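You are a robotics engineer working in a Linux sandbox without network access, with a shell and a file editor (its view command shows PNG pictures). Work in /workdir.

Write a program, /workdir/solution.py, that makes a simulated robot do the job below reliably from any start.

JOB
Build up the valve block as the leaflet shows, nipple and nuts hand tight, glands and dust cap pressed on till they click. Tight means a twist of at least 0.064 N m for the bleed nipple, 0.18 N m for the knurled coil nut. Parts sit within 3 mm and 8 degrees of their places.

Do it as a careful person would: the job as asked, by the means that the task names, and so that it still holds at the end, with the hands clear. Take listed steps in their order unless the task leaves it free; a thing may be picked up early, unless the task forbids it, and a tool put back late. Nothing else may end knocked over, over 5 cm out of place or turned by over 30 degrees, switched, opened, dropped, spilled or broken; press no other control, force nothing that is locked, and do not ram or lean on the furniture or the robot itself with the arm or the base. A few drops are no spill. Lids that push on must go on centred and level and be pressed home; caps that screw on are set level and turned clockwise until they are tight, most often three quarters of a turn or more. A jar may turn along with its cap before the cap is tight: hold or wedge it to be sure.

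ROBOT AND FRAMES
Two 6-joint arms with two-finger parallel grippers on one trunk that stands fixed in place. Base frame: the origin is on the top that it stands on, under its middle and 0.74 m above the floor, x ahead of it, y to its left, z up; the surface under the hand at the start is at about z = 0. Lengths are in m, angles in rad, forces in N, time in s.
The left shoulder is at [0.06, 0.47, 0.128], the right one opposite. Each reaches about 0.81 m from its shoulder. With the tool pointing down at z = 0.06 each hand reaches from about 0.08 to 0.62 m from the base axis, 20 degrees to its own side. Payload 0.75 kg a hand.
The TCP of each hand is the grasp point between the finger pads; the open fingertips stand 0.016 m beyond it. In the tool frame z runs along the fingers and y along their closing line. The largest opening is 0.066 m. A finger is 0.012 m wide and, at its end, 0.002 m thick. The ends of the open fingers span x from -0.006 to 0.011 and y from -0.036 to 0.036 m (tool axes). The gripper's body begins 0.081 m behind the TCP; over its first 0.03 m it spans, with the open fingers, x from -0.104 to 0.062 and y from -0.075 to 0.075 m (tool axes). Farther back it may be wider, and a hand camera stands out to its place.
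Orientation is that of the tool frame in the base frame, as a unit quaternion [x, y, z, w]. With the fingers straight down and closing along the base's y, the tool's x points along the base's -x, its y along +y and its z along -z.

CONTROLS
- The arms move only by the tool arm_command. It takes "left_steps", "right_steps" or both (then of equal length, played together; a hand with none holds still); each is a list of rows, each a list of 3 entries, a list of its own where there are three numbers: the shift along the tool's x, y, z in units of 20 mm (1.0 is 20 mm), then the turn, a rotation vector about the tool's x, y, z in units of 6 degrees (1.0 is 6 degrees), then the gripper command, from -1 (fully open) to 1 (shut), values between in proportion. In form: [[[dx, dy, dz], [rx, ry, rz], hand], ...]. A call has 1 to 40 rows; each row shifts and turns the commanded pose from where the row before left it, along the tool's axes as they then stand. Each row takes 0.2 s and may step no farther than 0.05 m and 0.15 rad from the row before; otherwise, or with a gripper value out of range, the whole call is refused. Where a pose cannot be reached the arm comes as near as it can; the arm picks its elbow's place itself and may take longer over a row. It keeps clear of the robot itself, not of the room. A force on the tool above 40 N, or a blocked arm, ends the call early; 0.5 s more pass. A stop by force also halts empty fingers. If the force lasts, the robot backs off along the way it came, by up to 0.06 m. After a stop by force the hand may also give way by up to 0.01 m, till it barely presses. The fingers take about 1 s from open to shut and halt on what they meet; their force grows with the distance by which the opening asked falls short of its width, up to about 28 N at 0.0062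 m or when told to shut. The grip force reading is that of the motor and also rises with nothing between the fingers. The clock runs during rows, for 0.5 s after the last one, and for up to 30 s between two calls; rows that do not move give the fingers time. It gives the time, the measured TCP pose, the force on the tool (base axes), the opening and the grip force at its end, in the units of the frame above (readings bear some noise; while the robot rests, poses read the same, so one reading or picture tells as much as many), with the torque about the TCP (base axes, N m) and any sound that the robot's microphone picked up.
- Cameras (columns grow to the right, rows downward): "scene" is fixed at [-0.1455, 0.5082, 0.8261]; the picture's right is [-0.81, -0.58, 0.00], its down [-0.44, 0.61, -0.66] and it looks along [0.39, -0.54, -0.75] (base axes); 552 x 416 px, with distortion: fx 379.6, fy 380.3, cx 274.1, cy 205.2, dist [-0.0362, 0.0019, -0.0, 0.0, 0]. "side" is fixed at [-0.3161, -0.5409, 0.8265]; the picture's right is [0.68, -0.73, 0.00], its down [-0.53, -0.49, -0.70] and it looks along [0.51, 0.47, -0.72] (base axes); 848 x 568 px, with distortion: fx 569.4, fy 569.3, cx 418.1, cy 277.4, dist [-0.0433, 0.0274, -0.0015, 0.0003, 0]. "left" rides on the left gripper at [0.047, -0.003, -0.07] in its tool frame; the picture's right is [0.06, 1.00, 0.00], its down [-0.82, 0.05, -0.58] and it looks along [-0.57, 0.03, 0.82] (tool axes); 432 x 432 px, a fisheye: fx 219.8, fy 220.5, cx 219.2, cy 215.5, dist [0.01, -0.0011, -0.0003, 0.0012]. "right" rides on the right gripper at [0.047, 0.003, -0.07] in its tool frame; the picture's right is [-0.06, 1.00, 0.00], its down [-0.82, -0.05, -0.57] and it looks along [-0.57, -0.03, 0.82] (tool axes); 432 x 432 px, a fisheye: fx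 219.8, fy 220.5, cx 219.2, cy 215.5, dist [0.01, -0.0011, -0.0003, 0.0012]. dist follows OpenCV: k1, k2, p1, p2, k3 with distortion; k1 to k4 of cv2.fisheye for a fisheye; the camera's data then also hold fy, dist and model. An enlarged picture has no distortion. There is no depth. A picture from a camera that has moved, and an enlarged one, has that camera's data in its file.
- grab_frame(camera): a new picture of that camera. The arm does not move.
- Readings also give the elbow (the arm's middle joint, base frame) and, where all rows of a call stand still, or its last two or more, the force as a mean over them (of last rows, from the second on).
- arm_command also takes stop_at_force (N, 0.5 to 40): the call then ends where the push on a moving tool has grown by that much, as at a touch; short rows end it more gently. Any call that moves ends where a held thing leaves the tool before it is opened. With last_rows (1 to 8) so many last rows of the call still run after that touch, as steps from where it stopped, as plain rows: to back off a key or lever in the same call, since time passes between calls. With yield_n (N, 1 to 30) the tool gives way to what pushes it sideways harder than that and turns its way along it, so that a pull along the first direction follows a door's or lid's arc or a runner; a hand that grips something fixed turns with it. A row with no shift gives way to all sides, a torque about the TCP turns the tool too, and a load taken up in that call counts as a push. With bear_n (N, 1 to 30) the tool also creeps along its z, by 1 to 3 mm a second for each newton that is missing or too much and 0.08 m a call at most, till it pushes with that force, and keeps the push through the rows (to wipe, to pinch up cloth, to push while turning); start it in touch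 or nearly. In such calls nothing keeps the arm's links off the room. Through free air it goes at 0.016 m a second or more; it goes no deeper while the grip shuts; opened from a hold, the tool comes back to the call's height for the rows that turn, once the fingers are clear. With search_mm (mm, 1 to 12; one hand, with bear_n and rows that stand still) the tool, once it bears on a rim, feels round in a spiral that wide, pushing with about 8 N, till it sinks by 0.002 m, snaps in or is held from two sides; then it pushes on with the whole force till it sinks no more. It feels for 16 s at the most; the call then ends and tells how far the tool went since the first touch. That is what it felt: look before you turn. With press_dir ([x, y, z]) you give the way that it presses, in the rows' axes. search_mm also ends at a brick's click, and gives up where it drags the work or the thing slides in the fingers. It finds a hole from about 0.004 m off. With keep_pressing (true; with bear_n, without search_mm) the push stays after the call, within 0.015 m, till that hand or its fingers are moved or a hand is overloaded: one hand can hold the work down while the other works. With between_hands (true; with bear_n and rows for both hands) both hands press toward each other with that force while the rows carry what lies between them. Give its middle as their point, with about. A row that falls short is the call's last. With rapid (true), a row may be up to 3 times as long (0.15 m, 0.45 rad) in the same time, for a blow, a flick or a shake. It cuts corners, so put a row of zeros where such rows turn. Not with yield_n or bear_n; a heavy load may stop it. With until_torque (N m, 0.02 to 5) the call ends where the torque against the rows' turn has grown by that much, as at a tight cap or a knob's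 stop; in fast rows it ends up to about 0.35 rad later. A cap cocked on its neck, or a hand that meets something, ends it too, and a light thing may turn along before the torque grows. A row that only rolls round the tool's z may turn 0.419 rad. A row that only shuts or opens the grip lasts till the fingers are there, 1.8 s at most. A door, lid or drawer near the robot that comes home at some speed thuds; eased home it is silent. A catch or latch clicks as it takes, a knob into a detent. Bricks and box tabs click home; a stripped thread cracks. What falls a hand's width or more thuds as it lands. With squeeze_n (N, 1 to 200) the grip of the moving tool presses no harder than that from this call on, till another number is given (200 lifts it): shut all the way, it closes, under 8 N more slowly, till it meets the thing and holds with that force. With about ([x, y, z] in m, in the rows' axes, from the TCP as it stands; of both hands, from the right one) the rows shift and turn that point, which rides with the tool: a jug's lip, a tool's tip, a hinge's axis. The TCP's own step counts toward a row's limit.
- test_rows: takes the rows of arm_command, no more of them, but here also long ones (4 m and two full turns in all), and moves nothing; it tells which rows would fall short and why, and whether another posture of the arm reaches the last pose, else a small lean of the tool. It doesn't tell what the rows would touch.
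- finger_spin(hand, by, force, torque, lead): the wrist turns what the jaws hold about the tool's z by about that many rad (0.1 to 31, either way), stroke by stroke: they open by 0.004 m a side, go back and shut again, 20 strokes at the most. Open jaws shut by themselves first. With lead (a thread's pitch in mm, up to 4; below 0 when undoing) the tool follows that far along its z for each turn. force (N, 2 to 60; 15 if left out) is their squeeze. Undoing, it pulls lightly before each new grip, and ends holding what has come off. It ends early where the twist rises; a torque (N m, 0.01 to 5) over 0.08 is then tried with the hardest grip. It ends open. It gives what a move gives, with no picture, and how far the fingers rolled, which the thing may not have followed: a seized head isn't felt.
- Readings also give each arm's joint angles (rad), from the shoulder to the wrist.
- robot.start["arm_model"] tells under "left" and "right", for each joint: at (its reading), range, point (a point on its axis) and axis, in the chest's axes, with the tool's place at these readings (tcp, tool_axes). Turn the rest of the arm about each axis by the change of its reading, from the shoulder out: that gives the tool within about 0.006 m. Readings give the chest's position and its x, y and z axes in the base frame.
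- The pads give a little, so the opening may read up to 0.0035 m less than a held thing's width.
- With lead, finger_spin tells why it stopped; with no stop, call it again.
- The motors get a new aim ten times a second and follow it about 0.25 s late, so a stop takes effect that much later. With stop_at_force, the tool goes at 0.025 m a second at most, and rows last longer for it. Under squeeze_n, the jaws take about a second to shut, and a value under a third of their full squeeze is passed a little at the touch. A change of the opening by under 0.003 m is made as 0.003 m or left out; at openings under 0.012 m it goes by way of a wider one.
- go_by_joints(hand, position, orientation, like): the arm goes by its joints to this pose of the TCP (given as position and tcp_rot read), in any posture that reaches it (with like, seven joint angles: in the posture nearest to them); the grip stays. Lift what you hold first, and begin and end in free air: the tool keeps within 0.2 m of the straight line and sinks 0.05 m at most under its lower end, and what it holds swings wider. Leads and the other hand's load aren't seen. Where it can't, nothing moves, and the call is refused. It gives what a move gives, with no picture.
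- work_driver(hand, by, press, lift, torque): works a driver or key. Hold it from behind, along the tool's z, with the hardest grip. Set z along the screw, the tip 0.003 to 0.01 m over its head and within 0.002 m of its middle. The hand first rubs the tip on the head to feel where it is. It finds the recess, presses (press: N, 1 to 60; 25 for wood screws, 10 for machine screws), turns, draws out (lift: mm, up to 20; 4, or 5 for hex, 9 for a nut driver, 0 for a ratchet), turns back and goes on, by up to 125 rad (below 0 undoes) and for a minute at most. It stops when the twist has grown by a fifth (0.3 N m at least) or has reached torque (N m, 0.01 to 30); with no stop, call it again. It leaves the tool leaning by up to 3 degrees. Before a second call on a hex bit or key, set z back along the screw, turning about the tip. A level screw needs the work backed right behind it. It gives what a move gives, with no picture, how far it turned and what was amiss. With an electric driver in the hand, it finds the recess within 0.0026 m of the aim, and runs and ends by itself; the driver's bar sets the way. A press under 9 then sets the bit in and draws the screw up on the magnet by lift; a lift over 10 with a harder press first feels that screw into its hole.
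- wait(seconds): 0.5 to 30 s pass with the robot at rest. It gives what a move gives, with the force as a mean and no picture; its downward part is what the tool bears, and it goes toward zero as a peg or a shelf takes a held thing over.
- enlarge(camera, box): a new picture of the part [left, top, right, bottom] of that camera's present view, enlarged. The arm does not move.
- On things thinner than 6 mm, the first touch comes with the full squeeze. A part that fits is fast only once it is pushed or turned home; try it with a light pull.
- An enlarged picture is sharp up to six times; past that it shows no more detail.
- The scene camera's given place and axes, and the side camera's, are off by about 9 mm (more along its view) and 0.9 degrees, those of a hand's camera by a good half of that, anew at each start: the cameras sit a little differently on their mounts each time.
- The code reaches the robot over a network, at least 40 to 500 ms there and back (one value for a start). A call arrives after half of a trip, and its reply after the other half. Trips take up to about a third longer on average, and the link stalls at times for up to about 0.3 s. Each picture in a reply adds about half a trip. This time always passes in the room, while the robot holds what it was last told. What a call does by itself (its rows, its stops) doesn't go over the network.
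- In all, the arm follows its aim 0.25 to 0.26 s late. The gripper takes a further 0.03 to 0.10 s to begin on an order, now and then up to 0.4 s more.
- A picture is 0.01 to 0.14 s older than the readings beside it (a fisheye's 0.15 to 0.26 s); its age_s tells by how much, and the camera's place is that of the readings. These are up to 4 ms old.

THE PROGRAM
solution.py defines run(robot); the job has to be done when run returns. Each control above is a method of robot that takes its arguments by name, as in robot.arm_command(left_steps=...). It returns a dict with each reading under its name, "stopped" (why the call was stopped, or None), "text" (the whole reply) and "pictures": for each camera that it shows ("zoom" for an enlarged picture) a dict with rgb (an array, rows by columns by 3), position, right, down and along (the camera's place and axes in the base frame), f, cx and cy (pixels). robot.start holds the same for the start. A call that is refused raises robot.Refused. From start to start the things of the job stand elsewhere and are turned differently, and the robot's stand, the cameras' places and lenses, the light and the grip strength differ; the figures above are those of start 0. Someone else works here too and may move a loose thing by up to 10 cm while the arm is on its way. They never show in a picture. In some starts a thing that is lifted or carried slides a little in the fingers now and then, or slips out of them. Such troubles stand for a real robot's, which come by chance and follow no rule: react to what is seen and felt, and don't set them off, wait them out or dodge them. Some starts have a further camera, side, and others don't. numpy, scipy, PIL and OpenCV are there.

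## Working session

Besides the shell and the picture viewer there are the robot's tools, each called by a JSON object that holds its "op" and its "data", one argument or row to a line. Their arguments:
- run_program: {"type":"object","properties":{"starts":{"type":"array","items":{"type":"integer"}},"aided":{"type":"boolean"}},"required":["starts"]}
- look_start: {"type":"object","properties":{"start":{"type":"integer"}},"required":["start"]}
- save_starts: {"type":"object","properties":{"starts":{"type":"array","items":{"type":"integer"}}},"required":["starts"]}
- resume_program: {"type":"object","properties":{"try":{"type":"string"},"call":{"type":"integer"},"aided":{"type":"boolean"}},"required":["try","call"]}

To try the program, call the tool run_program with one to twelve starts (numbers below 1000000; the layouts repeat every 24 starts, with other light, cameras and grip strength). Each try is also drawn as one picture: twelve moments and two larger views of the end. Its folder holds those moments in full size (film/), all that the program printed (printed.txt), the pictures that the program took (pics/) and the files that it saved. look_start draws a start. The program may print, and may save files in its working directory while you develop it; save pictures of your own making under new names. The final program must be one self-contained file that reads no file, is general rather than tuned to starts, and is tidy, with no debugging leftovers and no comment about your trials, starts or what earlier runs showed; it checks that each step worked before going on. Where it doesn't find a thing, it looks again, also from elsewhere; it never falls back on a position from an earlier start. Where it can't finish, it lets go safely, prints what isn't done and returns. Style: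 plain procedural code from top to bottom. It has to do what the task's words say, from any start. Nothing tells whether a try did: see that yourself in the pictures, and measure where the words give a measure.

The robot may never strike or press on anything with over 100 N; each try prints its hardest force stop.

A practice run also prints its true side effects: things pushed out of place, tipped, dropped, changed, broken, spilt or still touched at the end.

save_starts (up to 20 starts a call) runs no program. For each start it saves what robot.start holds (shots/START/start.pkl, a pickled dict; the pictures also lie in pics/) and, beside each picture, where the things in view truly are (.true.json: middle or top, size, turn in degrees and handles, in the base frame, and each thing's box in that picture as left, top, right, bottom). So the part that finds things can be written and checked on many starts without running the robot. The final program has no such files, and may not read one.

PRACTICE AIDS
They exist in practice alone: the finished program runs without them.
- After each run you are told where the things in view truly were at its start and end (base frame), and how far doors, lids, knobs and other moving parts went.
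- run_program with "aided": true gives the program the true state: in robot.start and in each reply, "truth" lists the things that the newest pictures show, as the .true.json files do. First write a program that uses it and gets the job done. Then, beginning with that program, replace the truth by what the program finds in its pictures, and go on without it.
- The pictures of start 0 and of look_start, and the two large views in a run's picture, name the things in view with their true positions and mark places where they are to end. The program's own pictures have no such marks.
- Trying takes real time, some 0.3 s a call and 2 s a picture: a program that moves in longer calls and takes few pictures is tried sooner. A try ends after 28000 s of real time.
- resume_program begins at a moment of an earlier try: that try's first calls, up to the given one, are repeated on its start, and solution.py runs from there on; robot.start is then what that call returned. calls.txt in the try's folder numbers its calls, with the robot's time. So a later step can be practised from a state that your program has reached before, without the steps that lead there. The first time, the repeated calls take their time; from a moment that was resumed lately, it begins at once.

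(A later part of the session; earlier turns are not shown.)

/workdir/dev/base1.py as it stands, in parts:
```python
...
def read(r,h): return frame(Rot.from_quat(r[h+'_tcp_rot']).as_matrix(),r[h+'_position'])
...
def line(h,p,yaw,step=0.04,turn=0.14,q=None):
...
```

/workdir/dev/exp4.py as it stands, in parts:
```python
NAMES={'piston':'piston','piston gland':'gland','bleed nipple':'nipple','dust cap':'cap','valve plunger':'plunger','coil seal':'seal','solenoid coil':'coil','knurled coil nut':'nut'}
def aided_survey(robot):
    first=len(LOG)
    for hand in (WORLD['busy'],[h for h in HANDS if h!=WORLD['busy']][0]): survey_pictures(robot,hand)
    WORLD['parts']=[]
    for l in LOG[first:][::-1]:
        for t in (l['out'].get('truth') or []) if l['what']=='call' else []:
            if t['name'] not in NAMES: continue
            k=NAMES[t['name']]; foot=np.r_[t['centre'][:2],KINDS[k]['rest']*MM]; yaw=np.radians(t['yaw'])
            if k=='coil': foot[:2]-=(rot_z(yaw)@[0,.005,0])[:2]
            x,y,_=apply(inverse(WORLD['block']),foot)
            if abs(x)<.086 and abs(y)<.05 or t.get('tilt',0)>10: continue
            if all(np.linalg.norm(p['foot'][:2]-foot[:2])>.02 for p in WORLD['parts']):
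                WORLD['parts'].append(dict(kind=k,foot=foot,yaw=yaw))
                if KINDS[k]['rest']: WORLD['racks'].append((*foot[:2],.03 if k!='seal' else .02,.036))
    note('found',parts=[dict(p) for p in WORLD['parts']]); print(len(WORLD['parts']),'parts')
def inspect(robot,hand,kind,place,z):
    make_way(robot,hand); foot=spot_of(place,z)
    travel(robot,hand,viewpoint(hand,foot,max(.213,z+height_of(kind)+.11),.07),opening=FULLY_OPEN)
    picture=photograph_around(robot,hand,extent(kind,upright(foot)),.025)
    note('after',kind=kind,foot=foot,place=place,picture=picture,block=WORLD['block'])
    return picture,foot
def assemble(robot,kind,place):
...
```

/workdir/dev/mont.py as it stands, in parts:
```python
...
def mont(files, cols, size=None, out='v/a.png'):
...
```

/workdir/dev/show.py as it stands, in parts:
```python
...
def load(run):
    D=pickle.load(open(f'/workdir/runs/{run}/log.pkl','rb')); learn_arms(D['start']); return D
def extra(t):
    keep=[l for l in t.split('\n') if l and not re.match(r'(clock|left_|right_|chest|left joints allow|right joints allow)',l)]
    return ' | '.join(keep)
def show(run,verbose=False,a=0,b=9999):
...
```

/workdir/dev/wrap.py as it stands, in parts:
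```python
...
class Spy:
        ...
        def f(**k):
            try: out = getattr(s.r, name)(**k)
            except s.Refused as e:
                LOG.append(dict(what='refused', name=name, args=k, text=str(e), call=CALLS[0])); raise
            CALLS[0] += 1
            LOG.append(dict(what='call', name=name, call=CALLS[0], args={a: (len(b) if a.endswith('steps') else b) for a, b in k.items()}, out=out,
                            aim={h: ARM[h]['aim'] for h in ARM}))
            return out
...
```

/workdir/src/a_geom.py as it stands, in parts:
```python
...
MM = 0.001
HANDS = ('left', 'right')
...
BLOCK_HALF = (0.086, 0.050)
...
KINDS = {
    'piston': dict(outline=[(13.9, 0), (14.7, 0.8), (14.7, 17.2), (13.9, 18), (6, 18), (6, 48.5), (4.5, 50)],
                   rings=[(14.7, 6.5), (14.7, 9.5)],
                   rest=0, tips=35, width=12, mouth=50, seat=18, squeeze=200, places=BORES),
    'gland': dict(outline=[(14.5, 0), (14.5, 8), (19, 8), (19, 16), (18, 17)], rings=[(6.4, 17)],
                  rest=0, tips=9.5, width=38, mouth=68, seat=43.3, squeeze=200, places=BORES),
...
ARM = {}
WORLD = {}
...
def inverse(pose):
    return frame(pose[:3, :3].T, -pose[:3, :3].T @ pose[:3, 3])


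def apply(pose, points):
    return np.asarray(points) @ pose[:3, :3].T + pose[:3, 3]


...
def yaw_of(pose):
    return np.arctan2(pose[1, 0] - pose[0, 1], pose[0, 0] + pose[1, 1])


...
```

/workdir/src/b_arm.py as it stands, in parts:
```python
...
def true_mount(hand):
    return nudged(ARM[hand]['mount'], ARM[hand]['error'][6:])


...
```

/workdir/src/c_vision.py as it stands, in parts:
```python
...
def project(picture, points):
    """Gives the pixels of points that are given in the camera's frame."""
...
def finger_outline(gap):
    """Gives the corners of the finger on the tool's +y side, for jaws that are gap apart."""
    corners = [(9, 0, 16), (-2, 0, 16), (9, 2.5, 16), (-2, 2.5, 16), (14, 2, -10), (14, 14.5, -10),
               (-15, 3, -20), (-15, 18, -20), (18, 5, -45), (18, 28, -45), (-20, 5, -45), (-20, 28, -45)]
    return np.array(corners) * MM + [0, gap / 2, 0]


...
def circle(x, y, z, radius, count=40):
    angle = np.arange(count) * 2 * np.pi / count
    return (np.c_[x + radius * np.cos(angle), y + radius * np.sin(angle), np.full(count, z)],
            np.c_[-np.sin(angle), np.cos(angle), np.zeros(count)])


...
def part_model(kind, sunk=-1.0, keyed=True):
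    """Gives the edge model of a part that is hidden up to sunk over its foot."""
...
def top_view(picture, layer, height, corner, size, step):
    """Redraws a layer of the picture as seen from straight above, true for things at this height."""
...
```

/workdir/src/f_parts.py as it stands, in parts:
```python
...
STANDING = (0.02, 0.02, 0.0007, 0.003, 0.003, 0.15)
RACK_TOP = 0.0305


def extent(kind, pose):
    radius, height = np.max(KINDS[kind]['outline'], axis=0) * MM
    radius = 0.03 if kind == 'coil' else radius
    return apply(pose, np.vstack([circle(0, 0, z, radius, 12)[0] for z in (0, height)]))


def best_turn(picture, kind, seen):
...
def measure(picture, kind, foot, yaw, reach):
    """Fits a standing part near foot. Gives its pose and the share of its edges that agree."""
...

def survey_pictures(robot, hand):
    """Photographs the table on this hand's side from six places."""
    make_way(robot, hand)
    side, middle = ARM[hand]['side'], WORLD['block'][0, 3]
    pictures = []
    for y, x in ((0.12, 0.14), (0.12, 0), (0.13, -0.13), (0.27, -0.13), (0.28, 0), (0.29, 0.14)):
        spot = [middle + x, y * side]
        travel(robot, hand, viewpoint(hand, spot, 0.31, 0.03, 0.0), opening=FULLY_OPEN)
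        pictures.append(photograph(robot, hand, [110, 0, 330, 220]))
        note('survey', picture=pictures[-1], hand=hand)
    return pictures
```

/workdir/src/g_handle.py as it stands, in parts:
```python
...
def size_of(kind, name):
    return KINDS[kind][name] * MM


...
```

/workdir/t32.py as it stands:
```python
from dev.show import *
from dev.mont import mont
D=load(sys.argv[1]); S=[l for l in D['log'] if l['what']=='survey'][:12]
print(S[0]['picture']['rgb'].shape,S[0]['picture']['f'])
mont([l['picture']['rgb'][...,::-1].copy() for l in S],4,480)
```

```bash
cd /workdir && python3 - <<'EOF'
import re
s=open('src/f_parts.py').read()
i=s.index('def survey_pictures')
s=s[:i]+'''def colours_of(picture):
    """Sorts the pixels by the colours that occur on the table."""
    if 'colours' not in picture:
        hue, depth, light = cv2.split(cv2.cvtColor(cv2.GaussianBlur(picture['rgb'], (0, 0), 0.7), cv2.COLOR_RGB2HSV))
        blue = (hue > 95) & (hue < 120) & (depth > 45)
        picture['colours'] = dict(
            blue=blue, red=((hue < 8) | (hue > 172)) & (depth > 70), green=(hue > 50) & (hue < 88) & (depth > 70),
            orange=(hue > 7) & (hue < 16) & (depth > 150), black=(light < 120) & (depth < 60) | (light < 35),
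            brass=(hue > 14) & (hue < 40) & (depth > 40) | (light > 235) & (depth < 50),
            steel=(depth < 50) & (light > 80))
    return picture['colours']


def face_match(picture, kind, foot_height):
    """Gives for each cell of the table how well the picture shows the top face of such a part there."""
    inner, outer, height = np.array(FACES[kind][:3]) * MM
    where = (foot_height + height, TABLE[0], TABLE[1], CELL)
    layers = np.dstack([colours_of(picture)[FACES[kind][3]], picture['fingers'] == 0]).astype(np.float32)
    colour, seen = cv2.split(top_view(picture, layers, *where))
    view = top_view(picture, picture['soft'], *where)
    slope = (cv2.Sobel(view, cv2.CV_32F, 1, 0) + 1j * cv2.Sobel(view, cv2.CV_32F, 0, 1)) / 8
    edges = (slope ** 2).sum(axis=2) / ((np.abs(slope) ** 2).sum(axis=2) + 60)
    x, y = np.meshgrid(*[np.arange(-15, 16) * CELL] * 2)
    radius, across = np.hypot(x, y), np.exp(2j * np.arctan2(y, x))
    face = (radius >= inner) & (radius <= outer)
    rims = sum(np.exp(-((radius - rim) / CELL) ** 2) for rim in (inner, outer) if rim)
    rims = rims / rims.sum() * across
    roundness = cv2.filter2D(edges.real, -1, rims.real) + cv2.filter2D(edges.imag, -1, rims.imag)
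    seen = cv2.filter2D(seen, -1, face / face.sum()) > 0.95
    return roundness * cv2.filter2D(colour, -1, face / face.sum()) * seen


def on_open_table(foot):
    x, y, _ = apply(inverse(WORLD['block']), foot)
    shoulders = [np.linalg.norm(foot[:2] - ARM[hand]['shoulder'][:2]) for hand in HANDS]
    return (abs(x) > BLOCK_HALF[0] or abs(y) > BLOCK_HALF[1]) and (y < 0.19 or abs(x) > 0.26) and min(shoulders) > 0.1


def candidates(pictures, kind):
    """Gives the likeliest standing parts of this kind, each measured in the pictures that show it best."""
    rest = size_of(kind, 'rest')
    matches = np.array([face_match(picture, kind, rest) for picture in pictures])
    nearby = np.array([cv2.dilate(match, np.ones((3, 3))) for match in matches])
    both = np.sort(nearby, axis=0)[-2:].mean(axis=0) + 0.1 * matches.max(axis=0)
    peaks = np.argwhere((both == cv2.dilate(both, np.ones((15, 15)))) & (both > 0.12))
    found = []
    for v, u in sorted(peaks, key=lambda peak: -both[tuple(peak)]):
        foot = np.r_[TABLE[0] + np.array([u, v]) * CELL, rest]
        if on_open_table(foot) and len(found) < 10:
            fits = [measure(pictures[i], kind, foot, 0.0, 4) for i in np.argsort(-nearby[:, v, u])[:2]]
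            pose, share = max(fits, key=lambda result: result[1])
            found.append(dict(kind=kind, foot=np.r_[pose[:2, 3], rest], yaw=yaw_of(pose),
                              match=both[v, u], shares=[f[1] for f in fits]))
    return found


'''+s[i:]
s=s.replace("RACK_TOP = 0.0305\n","""RACK_TOP = 0.0305
TABLE = (np.array([-0.13, -0.48]), (400, 640))      # the corner and the size in cells of the area that is searched
CELL = 0.0015

# The face that shows from above: its inner and outer radius, its height in mm and its colour.
FACES = {'piston': (6, 14.3, 18, 'brass'), 'gland': (6.4, 18.5, 17, 'red'), 'nipple': (3.5, 7.2, 21, 'brass'),
         'cap': (0, 6.8, 13, 'orange'), 'plunger': (0, 4.6, 46, 'steel'), 'seal': (9.2, 13.5, 5, 'green'),
         'coil': (9, 18.3, 40, 'black'), 'nut': (0, 12.3, 22, 'brass')}
""")
open('src/f_parts.py','w').write(s)
EOF
cat >> dev/show.py <<'EOF'
EOF
python3 - <<'EOF'
s=open('/workdir/dev/show.py').read()
s=s.replace("def extra(t):",'''NAMES={'piston':'piston','piston gland':'gland','bleed nipple':'nipple','dust cap':'cap','valve plunger':'plunger','coil seal':'seal','solenoid coil':'coil','knurled coil nut':'nut'}
def note(*a,**k): pass
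def state_at(D,call):
    l=[l for l in D['log'] if l['what']=='state' and l['call']>=call]; l=l[0] if l else [l for l in D['log'] if l['what']=='state'][-1]
    A,W=pickle.loads(l['state']); WORLD.clear(); WORLD.update(W)
    for h in A: ARM[h].update(A[h])
def full(D,l):
    """a logged picture with its layers"""
    p=dict(l['picture']); c=[c for c in D['log'] if c['what']=='call' and c['call']<=l['call']]
    hand=[x for x in c if x['name']=='enlarge'][-1]['args']['camera']; gap=[x for x in c if hand+'_opening' in x['out']][-1]['out'][hand+'_opening']
    p['soft']=cv2.GaussianBlur(np.sqrt(p['rgb'].astype(np.float32))*16,(0,0),0.9); p['fingers']=np.zeros(p['rgb'].shape[:2],np.uint8)
    for side in (1,-1):
        px=np.clip(project(p,apply(inverse(true_mount(hand)),finger_outline(gap)*[1,side,1])),-9000,9000); cv2.fillConvexPoly(p['fingers'],cv2.convexHull(px.astype(np.int32)),1)
    return p
def truths(D,a,b):
    T=[]
    for l in D['log'][::-1]:
        if l['what']=='call' and a<=l['call']<=b:
            for t in l['out'].get('truth') or []:
                if t['name'] in NAMES and all(np.linalg.norm(np.array(t['centre'])-u['centre'])>.004 for u in T): T.append(dict(t,kind=NAMES[t['name']]))
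    return T
def extra(t):''')
open('/workdir/dev/show.py','w').write(s)
EOF
cat > t34.py <<'EOF'
from dev.show import *
import time
for run in sys.argv[1:]:
    D=load(run); S=[l for l in D['log'] if l['what']=='survey'][:12]; state_at(D,0); P=[full(D,l) for l in S]; T=truths(D,S[0]['call'],S[-1]['call'])
    print(run); t0=time.time()
    for k in KINDS:
        out=[]
        for c in candidates(P,k):
            t=min(T,key=lambda t:np.linalg.norm(t['centre'][:2]-c['foot'][:2])); d=np.linalg.norm(t['centre'][:2]-c['foot'][:2])
            out.append('%s %.2f(%.2f %.2f)'%(('OK' if t['kind']==k else t['kind']) if d<.014 else '?%.0f,%.0f'%tuple(c['foot'][:2]*1000),c['match'],*c['shares']))
        print('  ',k,' | '.join(out))
    print(time.time()-t0)
EOF
python3 t34.py 013_start0 013_start3 013_start7 013_start10
```

```text
013_start0
   piston OK 0.74(0.73 0.75) | OK 0.70(0.71 0.73) | nut 0.50(0.33 0.24) | ?45,-151 0.48(0.18 0.21) | ?-0,-349 0.29(0.21 0.00) | ?264,205 0.29(0.25 0.53) | ?275,-203 0.28(0.33 0.39) | seal 0.28(0.61 0.62) | seal 0.27(0.82 0.67) | seal 0.24(0.71 0.66)
   gland OK 1.01(0.62 0.84) | OK 1.00(0.84 0.96)
   nipple seal 0.83(0.40 0.39) | seal 0.80(0.45 0.45) | seal 0.78(0.40 0.46) | OK 0.44(0.76 0.73) | piston 0.40(0.64 0.42) | ?45,-162 0.35(0.22 0.35) | ?118,-242 0.34(0.28 0.30) | nut 0.34(0.28 0.14) | piston 0.30(0.60 0.31) | plunger 0.29(0.56 0.55)
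   cap OK 0.93(0.79 0.80) | ?265,197 0.15(0.81 0.60)
   plunger piston 0.83(0.52 0.50) | piston 0.82(0.48 0.50) | OK 0.81(0.70 0.70) | ?175,-120 0.81(0.45 0.31) | OK 0.74(0.68 0.69) | OK 0.67(0.57 0.77) | ?128,-119 0.61(0.53 0.29) | ?176,88 0.58(0.54 0.34) | ?143,-117 0.57(0.51 0.21) | ?193,-120 0.54(0.69 0.14)
   seal OK 0.86(0.85 0.78) | OK 0.86(0.81 0.86) | OK 0.78(0.90 0.77)
   coil OK 0.85(0.84 0.84) | OK 0.84(0.73 0.63) | OK 0.83(0.79 0.80) | ?137,83 0.28(0.39 0.42) | ?137,83 0.27(0.40 0.29) | ?186,83 0.23(0.38 0.19) | ?-20,11 0.22(0.39 0.28) | ?-19,11 0.20(0.29 0.42) | ?-23,3 0.19(0.30 0.35) | ?137,-136 0.19(0.25 0.19)
   nut ?45,-147 0.94(0.74 0.60) | OK 0.90(0.64 0.79) | piston 0.61(0.30 0.51) | piston 0.59(0.34 0.42) | ?-2,-351 0.53(0.61 0.00) | ?276,-204 0.42(0.39 0.31) | nipple 0.40(0.26 0.36) | seal 0.38(0.53 0.49) | seal 0.37(0.54 0.53) | seal 0.36(0.53 0.63)
15.32126784324646
013_start3
   piston OK 0.70(0.81 0.72) | OK 0.65(0.92 0.79) | ?133,90 0.51(0.34 0.27) | nut 0.50(0.22 0.21) | ?253,250 0.47(0.21 0.37) | seal 0.30(0.44 0.56) | nipple 0.30(0.14 0.15) | seal 0.29(0.48 0.49) | plunger 0.27(0.12 0.11) | seal 0.26(0.38 0.59)
   gland OK 1.02(0.81 0.70) | OK 1.01(0.77 0.73)
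   nipple seal 0.84(0.44 0.35) | seal 0.81(0.31 0.36) | seal 0.80(0.36 0.46) | OK 0.57(0.84 0.81) | plunger 0.47(0.63 0.52) | plunger 0.45(0.48 0.62) | plunger 0.41(0.51 0.56) | ?135,71 0.39(0.13 0.56) | piston 0.37(0.64 0.60) | nut 0.36(0.36 0.46)
   cap OK 0.72(0.84 0.91)
   plunger OK 0.95(0.70 0.61) | OK 0.93(0.64 0.57) | OK 0.91(0.78 0.68) | piston 0.89(0.70 0.65) | piston 0.78(0.85 0.79) | ?148,-132 0.54(0.73 0.15) | ?128,73 0.53(0.51 0.42) | ?101,72 0.51(0.81 0.62) | ?149,72 0.50(0.73 0.55) | ?80,-135 0.50(0.61 0.40)
   seal OK 0.91(0.63 0.71) | OK 0.89(0.91 0.79) | OK 0.89(0.65 0.79)
   coil OK 0.86(0.82 0.78) | OK 0.84(0.76 0.82) | OK 0.82(0.80 0.84) | ?26,14 0.25(0.34 0.25) | ?23,-17 0.25(0.24 0.38) | ?137,67 0.24(0.26 0.25) | ?-16,8 0.21(0.28 0.37) | ?141,416 0.19(0.09 0.15) | OK 0.18(0.41 0.75) | ?165,63 0.18(0.31 0.25)
   nut ?133,92 0.99(0.33 0.74) | OK 0.96(0.76 0.73) | ?255,248 0.92(0.78 0.54) | piston 0.64(0.55 0.47) | piston 0.49(0.53 0.50) | nipple 0.47(0.21 0.30) | seal 0.39(0.43 0.44) | seal 0.39(0.44 0.45) | ?96,206 0.39(0.30 0.31) | seal 0.38(0.36 0.53)
15.435032606124878
013_start7
   piston OK 0.78(0.79 0.73) | OK 0.60(0.76 0.80) | nut 0.50(0.31 0.33) | ?303,198 0.50(0.32 0.31) | ?348,274 0.49(0.34 0.21) | ?74,-131 0.34(0.19 0.17) | seal 0.29(0.50 0.55) | seal 0.28(0.41 0.73) | seal 0.27(0.55 0.48) | plunger 0.27(0.11 0.25)
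   gland OK 1.02(0.75 0.88) | OK 1.01(0.89 0.76)
   nipple seal 0.82(0.43 0.42) | seal 0.80(0.40 0.43) | seal 0.78(0.29 0.34) | plunger 0.56(0.59 0.35) | OK 0.56(0.82 0.75) | plunger 0.46(0.65 0.43) | plunger 0.42(0.56 0.48) | ?327,276 0.37(0.25 0.33) | ?288,187 0.36(0.26 0.35) | nut 0.34(0.29 0.28)
   cap OK 0.74(0.57 0.82)
   plunger OK 0.97(0.57 0.67) | OK 0.90(0.64 0.42) | OK 0.89(0.51 0.56) | piston 0.86(0.58 0.71) | piston 0.70(0.90 0.63) | ?180,-93 0.58(0.43 0.21) | ?180,117 0.57(0.53 0.17) | ?200,118 0.56(0.73 0.12) | ?151,117 0.55(0.53 0.15) | ?133,117 0.54(0.52 0.50)
   seal OK 0.92(0.65 0.76) | OK 0.91(0.84 0.78) | OK 0.91(0.87 0.81)
   coil OK 0.85(0.80 0.82) | OK 0.83(0.83 0.85) | OK 0.82(0.81 0.80) | ?191,111 0.22(0.26 0.26) | ?203,-86 0.22(0.33 0.23) | OK 0.20(0.79 0.29) | ?154,-85 0.20(0.36 0.25) | ?205,-106 0.19(0.32 0.18) | ?33,-15 0.18(0.42 0.32) | ?22,14 0.18(0.37 0.29)
   nut ?349,272 0.95(0.43 0.82) | ?302,200 0.94(0.78 0.74) | OK 0.91(0.73 0.73) | piston 0.65(0.40 0.22) | piston 0.60(0.35 0.56) | nipple 0.46(0.24 0.27) | seal 0.39(0.36 0.59) | seal 0.38(0.48 0.43) | ?64,113 0.38(0.34 0.32) | seal 0.37(0.33 0.51)
14.754969835281372
013_start10
   piston OK 0.72(0.94 0.64) | OK 0.64(0.75 0.74) | nut 0.52(0.34 0.26) | ?-7,-220 0.51(0.23 0.32) | ?116,-290 0.49(0.34 0.24) | ?227,153 0.31(0.13 0.18) | nipple 0.29(0.13 0.24) | seal 0.26(0.70 0.56) | ?233,191 0.25(0.26 0.14) | seal 0.24(0.71 0.60)
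   gland OK 1.02(0.66 0.72) | OK 1.00(0.90 0.79) | ?365,8 0.15(0.62 0.33)
   nipple seal 0.83(0.53 0.37) | seal 0.82(0.41 0.29) | OK 0.54(0.76 0.56) | plunger 0.54(0.31 0.53) | ?356,-57 0.47(0.42 0.74) | plunger 0.47(0.46 0.58) | plunger 0.44(0.36 0.45) | ?111,-280 0.36(0.21 0.21) | ?344,-58 0.36(0.22 0.39) | piston 0.36(0.64 0.44)
   cap OK 0.84(0.65 0.76)
   plunger OK 0.92(0.67 0.56) | OK 0.88(0.56 0.66) | OK 0.83(0.53 0.62) | piston 0.79(0.54 0.74) | piston 0.78(0.63 0.60) | ?178,92 0.62(0.47 0.19) | ?177,-118 0.54(0.50 0.32) | ?197,89 0.54(0.71 0.27) | ?198,-115 0.54(0.75 0.31) | ?131,92 0.53(0.51 0.31)
   seal OK 0.83(0.89 0.78) | OK 0.81(0.87 0.75)
   coil OK 0.86(0.74 0.77) | OK 0.85(0.73 0.73) | OK 0.84(0.68 0.81) | ?136,88 0.27(0.27 0.35) | ?357,1 0.22(0.32 0.39) | ?186,87 0.22(0.22 0.17) | ?-17,15 0.22(0.35 0.32) | ?199,86 0.22(0.20 0.20) | ?148,-117 0.21(0.30 0.29) | ?184,-119 0.20(0.34 0.26)
   nut OK 0.97(0.47 0.66) | ?116,-287 0.95(0.58 0.78) | ?-6,-218 0.95(0.76 0.61) | piston 0.64(0.45 0.38) | piston 0.61(0.34 0.45) | nipple 0.43(0.22 0.25) | seal 0.38(0.47 0.62) | seal 0.37(0.51 0.48) | ?300,-319 0.36(0.38 0.33) | ?243,209 0.35(0.35 0.30)
15.061696767807007
```

```bash
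cd /workdir && python3 t32.py 013_start10 && python3 - <<'EOF'
from dev.show import *
for s in (0,10):
  D=load('013_start%d'%s); S=[l for l in D['log'] if l['what']=='survey'][:12]; state_at(D,0); print(WORLD['block'][:2,3]*1000)
  print([ (l['picture']['pose'][:3,3]*1000).astype(int).tolist()+[int(np.degrees(np.arctan2(*l['picture']['pose'][1::-1,2])))] for l in S])
  print([(p['kind'],(p['foot'][:2]*1000).astype(int).tolist()) for p in WORLD['parts']])
EOF
python3 -c "
import cv2;a=cv2.imread('v/a.png');cv2.imwrite('v/a.png',cv2.resize(a,None,fx=.6,fy=.6,interpolation=cv2.INTER_AREA))"
```

```text
(432, 432, 3) 250.2
[178.1 -18.8]
[[280, -118, 317, -3], [140, -115, 316, -3], [10, -125, 316, -3], [9, -267, 316, -2], [141, -277, 315, -3], [280, -285, 315, -4], [290, 118, 308, 3], [150, 118, 309, 2], [20, 126, 309, 3], [21, 263, 312, 12], [151, 275, 307, 3], [289, 287, 307, 3]]
[('piston', [83, 174]), ('piston', [69, 245]), ('plunger', [283, 318]), ('seal', [295, -215]), ('coil', [250, -61]), ('plunger', [269, 281]), ('seal', [302, -270]), ('coil', [194, -263]), ('plunger', [254, 243]), ('seal', [308, -326]), ('coil', [135, -349]), ('gland', [115, 108]), ('gland', [141, 284]), ('nipple', [240, 206]), ('cap', [76, 287]), ('nut', [128, -256])]
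[177.5 -15.3]
[[293, -118, 306, -3], [153, -120, 308, -3], [23, -128, 307, -3], [23, -264, 309, -12], [152, -279, 305, -3], [292, -289, 305, -3], [289, 124, 310, 3], [149, 124, 309, 3], [19, 135, 311, 3], [19, 271, 310, 12], [150, 285, 309, 3], [292, 295, 310, 3]]
[('piston', [105, 88]), ('piston', [17, 161]), ('plunger', [247, 283]), ('seal', [382, -219]), ('coil', [244, -98]), ('plunger', [238, 244]), ('seal', [352, -266]), ('coil', [187, -278]), ('plunger', [229, 205]), ('seal', [321, -313]), ('coil', [111, -232]), ('gland', [86, 189]), ('gland', [115, 273]), ('nipple', [219, 166]), ('cap', [160, 205]), ('nut', [48, -83])]
```

View /workdir/v/a.png

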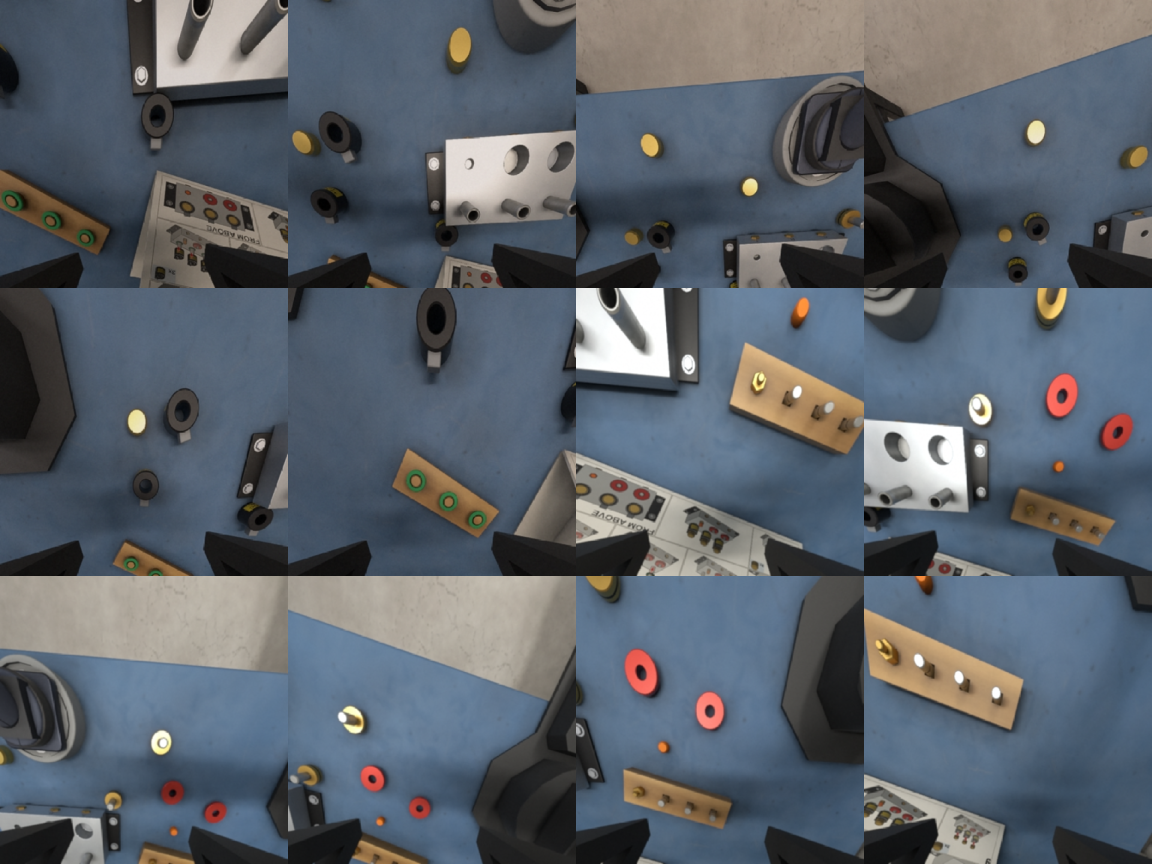

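```bash
cd /workdir && python3 - <<'EOF'
import json,glob,collections,pickle
names=collections.Counter()
for f in glob.glob('shots/*/pics/*.true.json')+glob.glob('runs/013*/pics/*.true.json'):
    j=json.load(open(f)); j=j if isinstance(j,list) else j.get('things',j)
    for t in j: names[t['name']]+=1
print(names)
names=collections.Counter()
for s in (0,3,7,10):
    D=pickle.load(open(f'runs/013_start{s}/log.pkl','rb')); seen={}
    for l in D['log']:
        if l['what']=='call':
            for t in l['out'].get('truth') or []:
                if t['name'] not in seen: seen[t['name']]=t
    for n,t in seen.items():
        if n not in ('piston','piston gland','bleed nipple','dust cap','valve plunger','coil seal','solenoid coil','knurled coil nut'): print(s,t)
EOF
ls shots; ls shots/0 shots/0/pics
```

```text
Counter({'valve plunger': 168, 'coil seal': 168, 'solenoid coil': 168, 'piston': 112, 'piston gland': 112, 'bleed nipple': 56, 'dust cap': 56, 'knurled coil nut': 56})
0
1
10
11
12
13
2
3
4
5
6
7
8
9
shots/0:
pics
start.pkl

shots/0/pics:
000_left.json
000_left.png
000_left.true.json
000_right.json
000_right.png
000_right.true.json
000_scene.json
000_scene.png
000_scene.true.json
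000_side.json
000_side.png
000_side.true.json
```

```bash
cd /workdir && python3 - <<'EOF'
import cv2,numpy as np
from dev.mont import mont
ims=[]
for s in range(14):
    im=cv2.imread(f'shots/{s}/pics/000_scene.png')[40:340,60:480].copy(); cv2.putText(im,str(s),(5,22),0,.8,(0,255,255),2); ims.append(im)
mont(ims,4,400)
EOF
```

```text
(no output)
```

View /workdir/v/a.png

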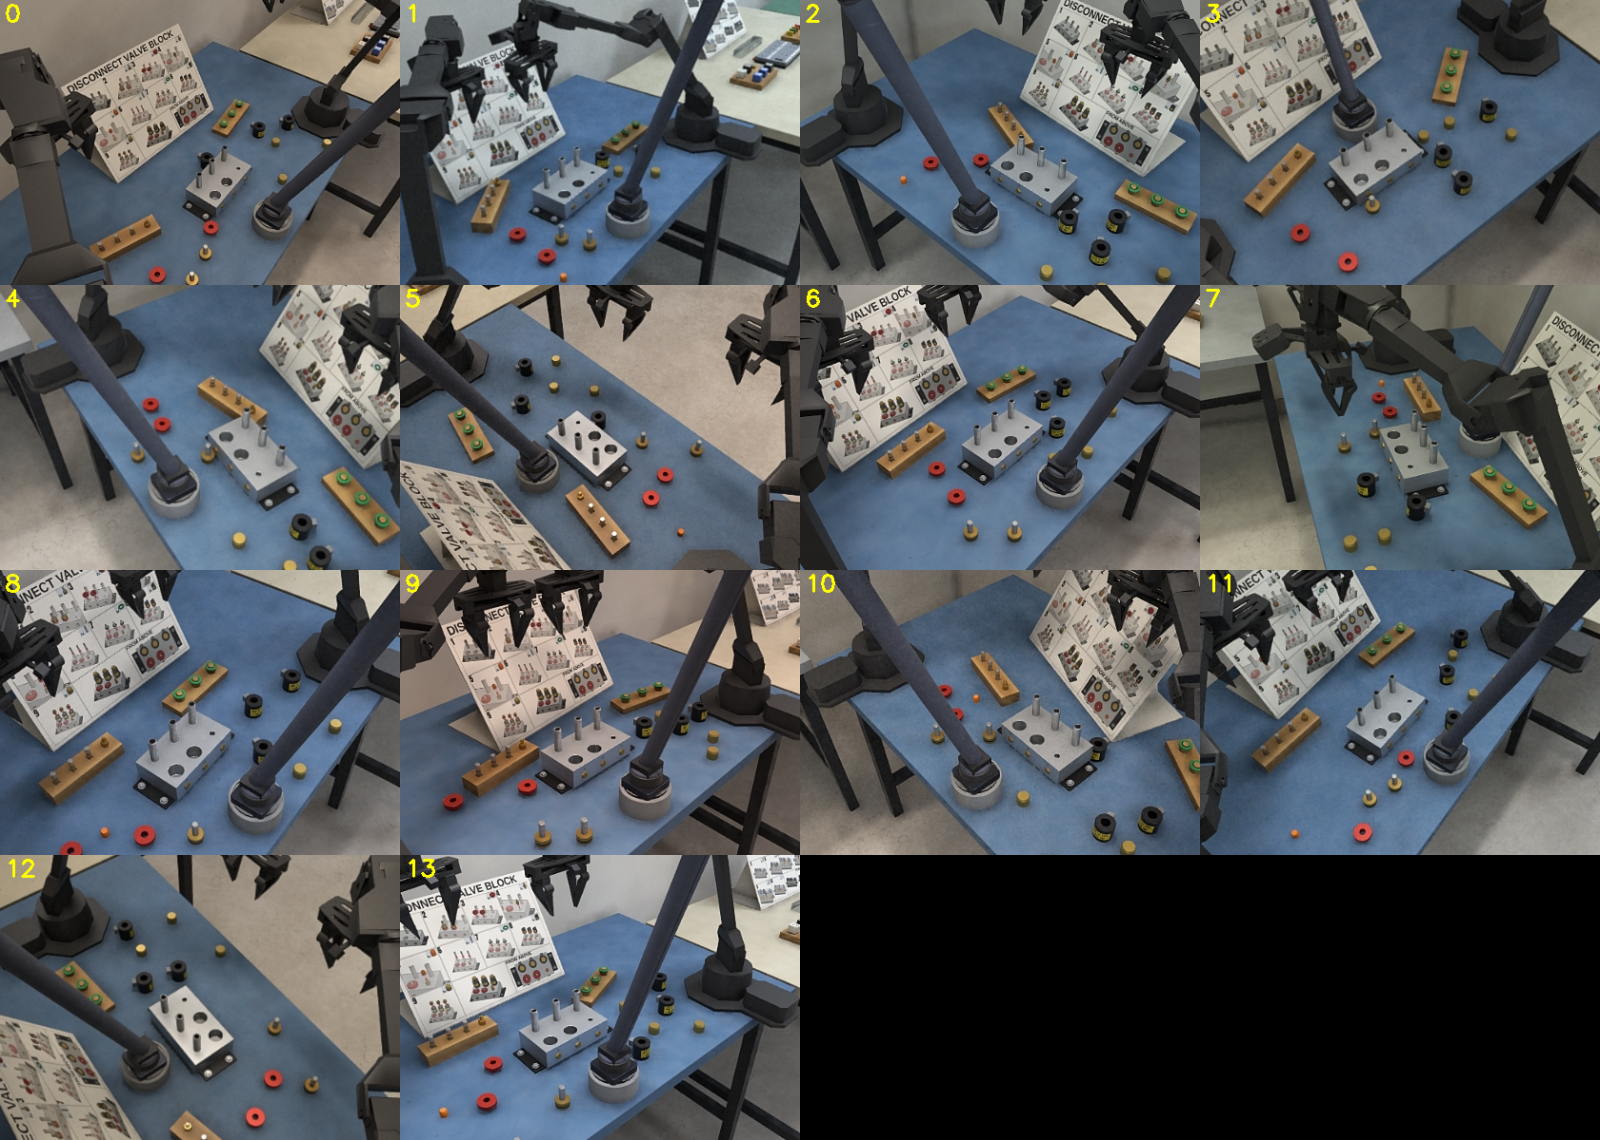

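```bash
cd /workdir && cat > t35.py <<'EOF'
from dev.show import *
from dev.mont import mont
ims=[]
for run in sys.argv[1:]:
    D=load(run); S=[l for l in D['log'] if l['what']=='survey'][:12]; state_at(D,0); P=[full(D,l) for l in S]
    best=None
    for p in P:
        a=((-.3,-.5),(425,500),.002)
        v=top_view(p,p['rgb'],0,*a); seen=top_view(p,(p['fingers']==0).astype(np.float32),0,*a)>.99; blue=top_view(p,colours_of(p)['blue'].astype(np.float32),0,*a)
        x,y=np.meshgrid(-.3+np.arange(425)*.002,-.5+np.arange(500)*.002); d=np.hypot(x-p['pose'][0,3],y-p['pose'][1,3])
        sc=seen*(2-d+(blue>.5))
        if best is None: best,im=sc,v.copy()
        else: im[sc>best]=v[sc>best]; best=np.maximum(best,sc)
    im=im[...,::-1].copy()
    for g in np.arange(-3,6): cv2.line(im,((g+3)*50,0),((g+3)*50,500),(0,255,255) if g==0 else (90,90,90),1)
    for g in np.arange(-5,6): cv2.line(im,(0,(g+5)*50),(425,(g+5)*50),(0,255,255) if g==0 else (90,90,90),1)
    ims.append(im)
mont(ims,4,425)
EOF
python3 t35.py 013_start0 013_start3 013_start7 013_start10
```

```text
(no output)
```

View /workdir/v/a.png

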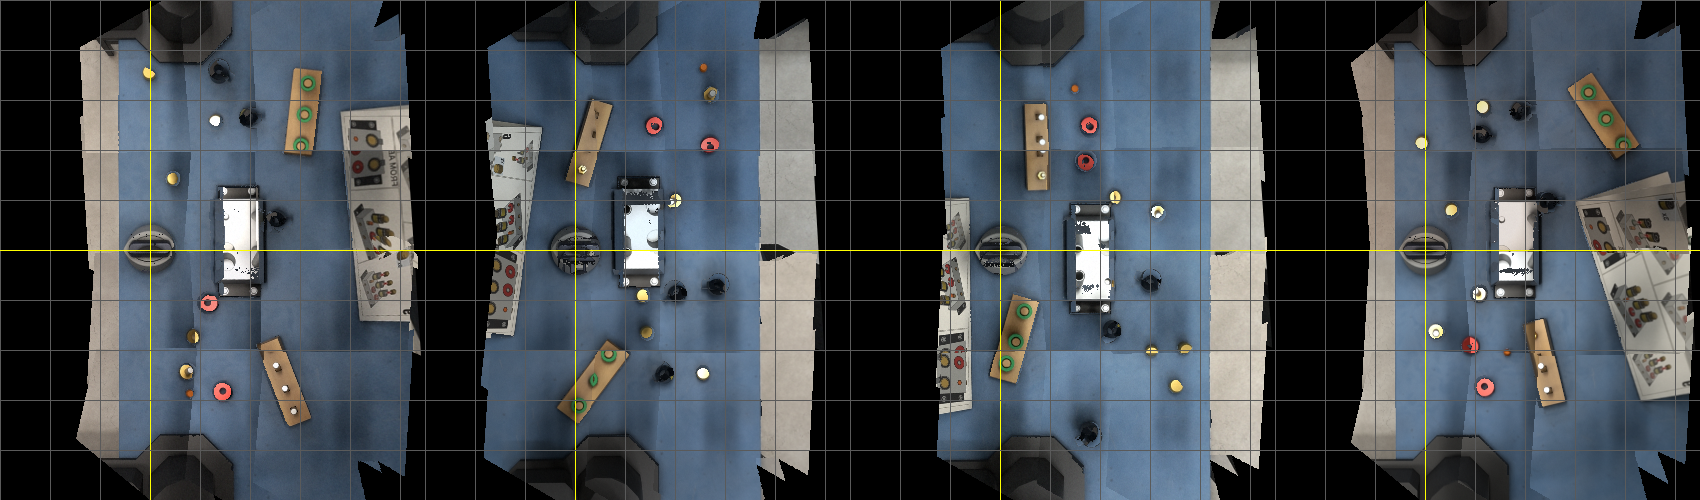

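```bash
cd /workdir && python3 dev/show.py 013_start3 v 300 326 | cut -c1-150; python3 dev/show.py 013_start3 v 3110 3145 | grep -v "arm \[13\]" | cut -c1-150
```

```text
300 look kind=cap pose=[ 254.2 -364.     0.1    0.     0.   125.6] share=0.88
302 plan kind=cap lean=0 take=6.02 put=0.52 cost=0.35
303 536 arm [10] [ 252.9 -358.5   41.5] [0.4 1.2 4.1] -0.01 26.1 0 
304 539 arm [13] [ 254.4 -358.7   42.1] [ 2.3  0.9 -0.1] -0.05 26.1 0 
305 542 arm [13] [ 251.8 -360.5   40.3] [ 1.5  0.2 -0.4] 0.05 26.1 0 
306 544 arm [5] [ 252.4 -360.2   20.5] [0.7 1.  3.4] 0.05 26.1 0 
306 down miss=[-0.8  0.6 -0.2]
306 down miss=[-0.8  0.6 -0.2]
307 546 arm [1, 12] [ 251.9 -361.1   19.4] [2.2 1.6 1.1] 0.07 9.7 11 
307 grip kind=cap width=9.7 held=[ 1.7  0.  18.8]
308 548 arm [6] [ 251.  -360.3   50.2] [ 0.4 -0.8 -5.3] 0.04 9.7 12 
309 554 arm [27] [151.3  22.1 109.2] [0.7 1.8 3.1] 0.01 9.7 11 
310 held kind=cap share=0.31 change=[ 1.2 -0.7  0.1  0.1  0.7  0. ]
311 block share=0.89 change=[-1.2 -0.2 -1.2 -0.   0.1 -0.2]
312 558 arm [13] [148.9  19.9 104.1] [-0.1  1.1 -0.8] 0.00 13.3 14 
313 561 arm [13] [147.8  20.3 105.3] [-0.4 -2.6 -1.6] 0.02 13.3 14 
314 564 arm [13] [148.5  20.2 106.2] [0.5 2.4 0.1] -0.01 13.3 14 
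314 aim tries=2 missing=[-0.2 -0.2]
315 566 arm [9] [148.8  19.9  91.6] [-1.8 -6.7 -0.9] -0.02 13.3 13 
315 enter gap=[ 0.7  0.5 -2.3] F=[-1.8 -6.7 -0.9]
316 567 arm [2] [148.6  19.6  90.4] [ 0.2 -4.4  1.7] 0.00 13.3 13 
316 enter gap=[ 0.4  0.1 -3.5] F=[ 0.2 -4.4  1.7]
317 569 arm [3] [149.   20.2  86.1] [ 2.4 11.7  0.6] 0.01 13.3 14 
317 lower to=64.3 gap=[ 0.8  1.  63.9] F=[ 2.4 11.7  0.6]
318 570 arm [1, 200] [149.   20.3  86.1] [ 2.5 11.5  0.9] -0.01 13.3 25 
319 571 arm [6] [148.8  19.5  83.8] [-2.6 -4.4  6. ] -0.05 13.3 25 
320 573 arm [6] [148.8  19.9  82.7] [ 0.6  7.6 15.4] -0.04 13.3 25 heard: snap
321 574 arm [2] [148.8  19.9  82.8] [ 0.4  0.5 -3.6] 0.01 13.3 25 
322 575 arm [1] [148.9  19.3  82.8] [-1.6 -4.2 -3. ] -0.05 26.1 0 
323 577 arm [5] [148.8  19.8 102.2] [-0.4  1.4 -4.2] -0.01 26.1 0 
324 579 arm [10] [129.2   6.2 145.5] [ 2.1 12.2  1.7] 0.06 65.9 0 
325 --- cap
3111 plan kind=seal lean=-0.12 take=4.97 put=5.50 cost=1.20
3112 1101 arm [10] [ 72.2 221.2  57.8] [1.1 0.  3. ] 0.05 40.2 0 
3113 1102 arm [4] [ 73.  220.1  43.7] [ 0.7 -1.5  4. ] 0.04 40.2 0 
3113 down miss=[-0.1 -0.7 -0.9]
3113 down miss=[-0.1 -0.7 -0.9]
3114 1104 arm [1, 12] [ 73.  221.3  41.8] [-0.1 -2.8  2.8] 0.03 26.9 12 
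3114 grip kind=seal width=26.9 held=[ 2.2  0.  12.9]
3115 1106 arm [6] [ 72.9 220.9  71.6] [-0.4 -0.9 -5.2] -0.04 26.9 12 
3116 1112 arm [25] [106.7 -88.  135.3] [0.6 2.4 2. ] 0.00 26.9 12 
3117 held kind=seal share=0.41 change=[ 0.9  0.2  0.5  0.2  0.1 -0. ]
3118 block share=0.66 change=[ 0.5 -0.3  0.4 -0.   0.  -0.1]
3128 aim tries=8 missing=[ 0.4 -0.6]
3129 1146 arm [7] [105.6 -86.6 113.7] [-0.1  2.6  1.3] 0.02 26.5 11 
3129 enter gap=[ 0.2  1.1 -1.1] F=[-0.1  2.6  1.3]
3130 1148 arm [2] [105.6 -86.9 113. ] [-0.9  4.8  2.5] 0.02 26.5 11 
3130 enter gap=[ 0.2  0.9 -1.8] F=[-0.9  4.8  2.5]
3131 1148 arm [2] [105.6 -88.1 110.6] [ 0.1 10.4  1.8] 0.02 26.5 11 
3131 enter gap=[ 0.2 -0.3 -4.2] F=[ 0.1 10.4  1.8]
3132 1150 arm [4] [106.6 -88.4 101.8] [-0.8  9.9 -0.9] -0.04 26.5 11 
3132 lower to=86.8 gap=[ 1.2 -0.6 89.3] F=[-0.8  9.9 -0.9]
3133 1152 arm [5] [106.9 -88.5  91.1] [ 0.8 -2.3  3.8] 0.03 26.5 12 
3133 lower to=75.4 gap=[ 1.5 -0.8 78.7] F=[ 0.8 -2.3  3.8]
3134 1153 arm [5] [106.6 -88.5  79.3] [-0.2  1.8  2.7] 0.01 26.5 11 
3134 lower to=63.9 gap=[ 1.2 -0.7 66.8] F=[-0.2  1.8  2.7]
3135 1155 arm [5] [106.4 -89.   68.1] [ 0.4 -1.8  3.4] 0.01 26.5 11 
3135 lower to=52.5 gap=[ 1.  -1.3 55.6] F=[ 0.4 -1.8  3.4]
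3136 1156 arm [2] [106.3 -89.2  66.5] [ 0.7 -9.8  0.7] 0.03 26.5 11 
3137 1158 arm [1] [106.3 -89.2  66.5] [ 0.8 -2.2  0.4] 0.00 39.8 0 
3138 1159 arm [4] [106.4 -88.7  79.4] [-0.5 -0.9 -3.8] -0.01 39.8 0 
3139 1163 arm [16] [107.6 -65.  139.9] [  2.  -17.9   3.2] 0.01 65.5 0 
3140 --- seal
3144 1169 arm [21] [ 51.  260.4 140.5] [-0.1 -4.8  2. ] 0.03 39.4 0 
3145 look kind=seal pose=[ 36.7 259.9  30.1  -0.   -0.  129.9] share=0.54
```

```bash
cd /workdir && cat > t36.py <<'EOF'
from dev.show import *
from dev.mont import mont
what,kind=sys.argv[1:3]; ims=[]
for run in sys.argv[3:]:
    D=load(run)
    for l in D['log']:
        if l['what']==what and kind in (l['kind'],'all'):
            p=l['picture']; im=p['rgb'][...,::-1].copy()
            if 'pose' in l:
                seen=inverse(p['pose'])@l['pose']; pts,_=part_model(l['kind'])(inverse(seen)[:3,3])
                for u in project(p,apply(seen,pts)): cv2.circle(im,tuple(np.round(u).astype(int)),1,(255,0,255),-1)
            cv2.putText(im,'%s %d %.2f'%(run[4:],l['call'],l.get('share',0)),(3,20),0,.7,(0,255,255),2); ims.append(im)
mont(ims[:24],min(6,len(ims)),300)
EOF
python3 t36.py held cap 013_start0 013_start3 013_start10; for s in 0 10; do python3 dev/show.py 013_start$s v 0 9999 | grep -A8 -B1 "grip kind=cap" | cut -c1-120;  python3 dev/show.py 013_start$s v 0 9999 | grep -B3 "trouble kind=cap" | cut -c1-120; done
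```

```text
318 585 arm [1, 12] [ 84.6 284.6  18.6] [ 0.4 -1.9  5.1] 0.01 9.7 11 
318 grip kind=cap width=9.7 held=[ 1.9 -0.  18.6]
319 587 arm [7] [ 86.5 285.5  49.5] [-0.7  1.  -3.8] -0.02 9.7 10 
320 594 arm [30] [155.2 -74.3 106.3] [ 0.5 -3.1  3.1] -0.01 9.7 10 
321 held kind=cap share=0.30 change=[ 0.8  0.2 -0.1  0.  -0.2  0. ]
322 block share=0.90 change=[-0.7  0.5  0.  -0.  -0.   0. ]
323 597 arm [13] [154.4 -74.9 103.5] [  1.7 -12.6   1.2] -0.01 13.3 13 
324 600 arm [13] [153.9 -73.2 101.5] [ 1.7 -8.5  0.4] -0.03 13.3 13 
325 604 arm [13] [154.2 -72.1 100.1] [ 0.  -0.8 -0.3] 0.01 13.3 13 
326 607 arm [13] [155.  -73.4  99.2] [ 1.1 -1.8 -1. ] -0.03 13.3 14 
321 down miss=[0.2 1.6 0.7]
321 down miss=[0.2 1.6 0.7]
322 690 arm [1, 12] [159.  211.7  19.2] [-0.7 -0.1  7.1] -0.04 9.2 15 
322 trouble kind=cap why=the fingers missed it
--
362 764 arm [2] [158.6 212.5  18.8] [ 2.8 -5.6 -2.2] -0.02 26.1 0 
362 down miss=[-1.   1.1 -1.2]
363 767 arm [1, 12] [158.6 212.6  19.1] [ 1.5 -3.1  1.7] 0.03 9.2 13 
363 trouble kind=cap why=the fingers missed it
--
402 down miss=[-0.4  1.1 -0.5]
402 down miss=[-0.4  1.1 -0.5]
403 841 arm [1, 12] [159.1 214.3  18.5] [ 0.7 -2.7  5.4] -0.02 9.2 13 
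403 trouble kind=cap why=the fingers missed it
```

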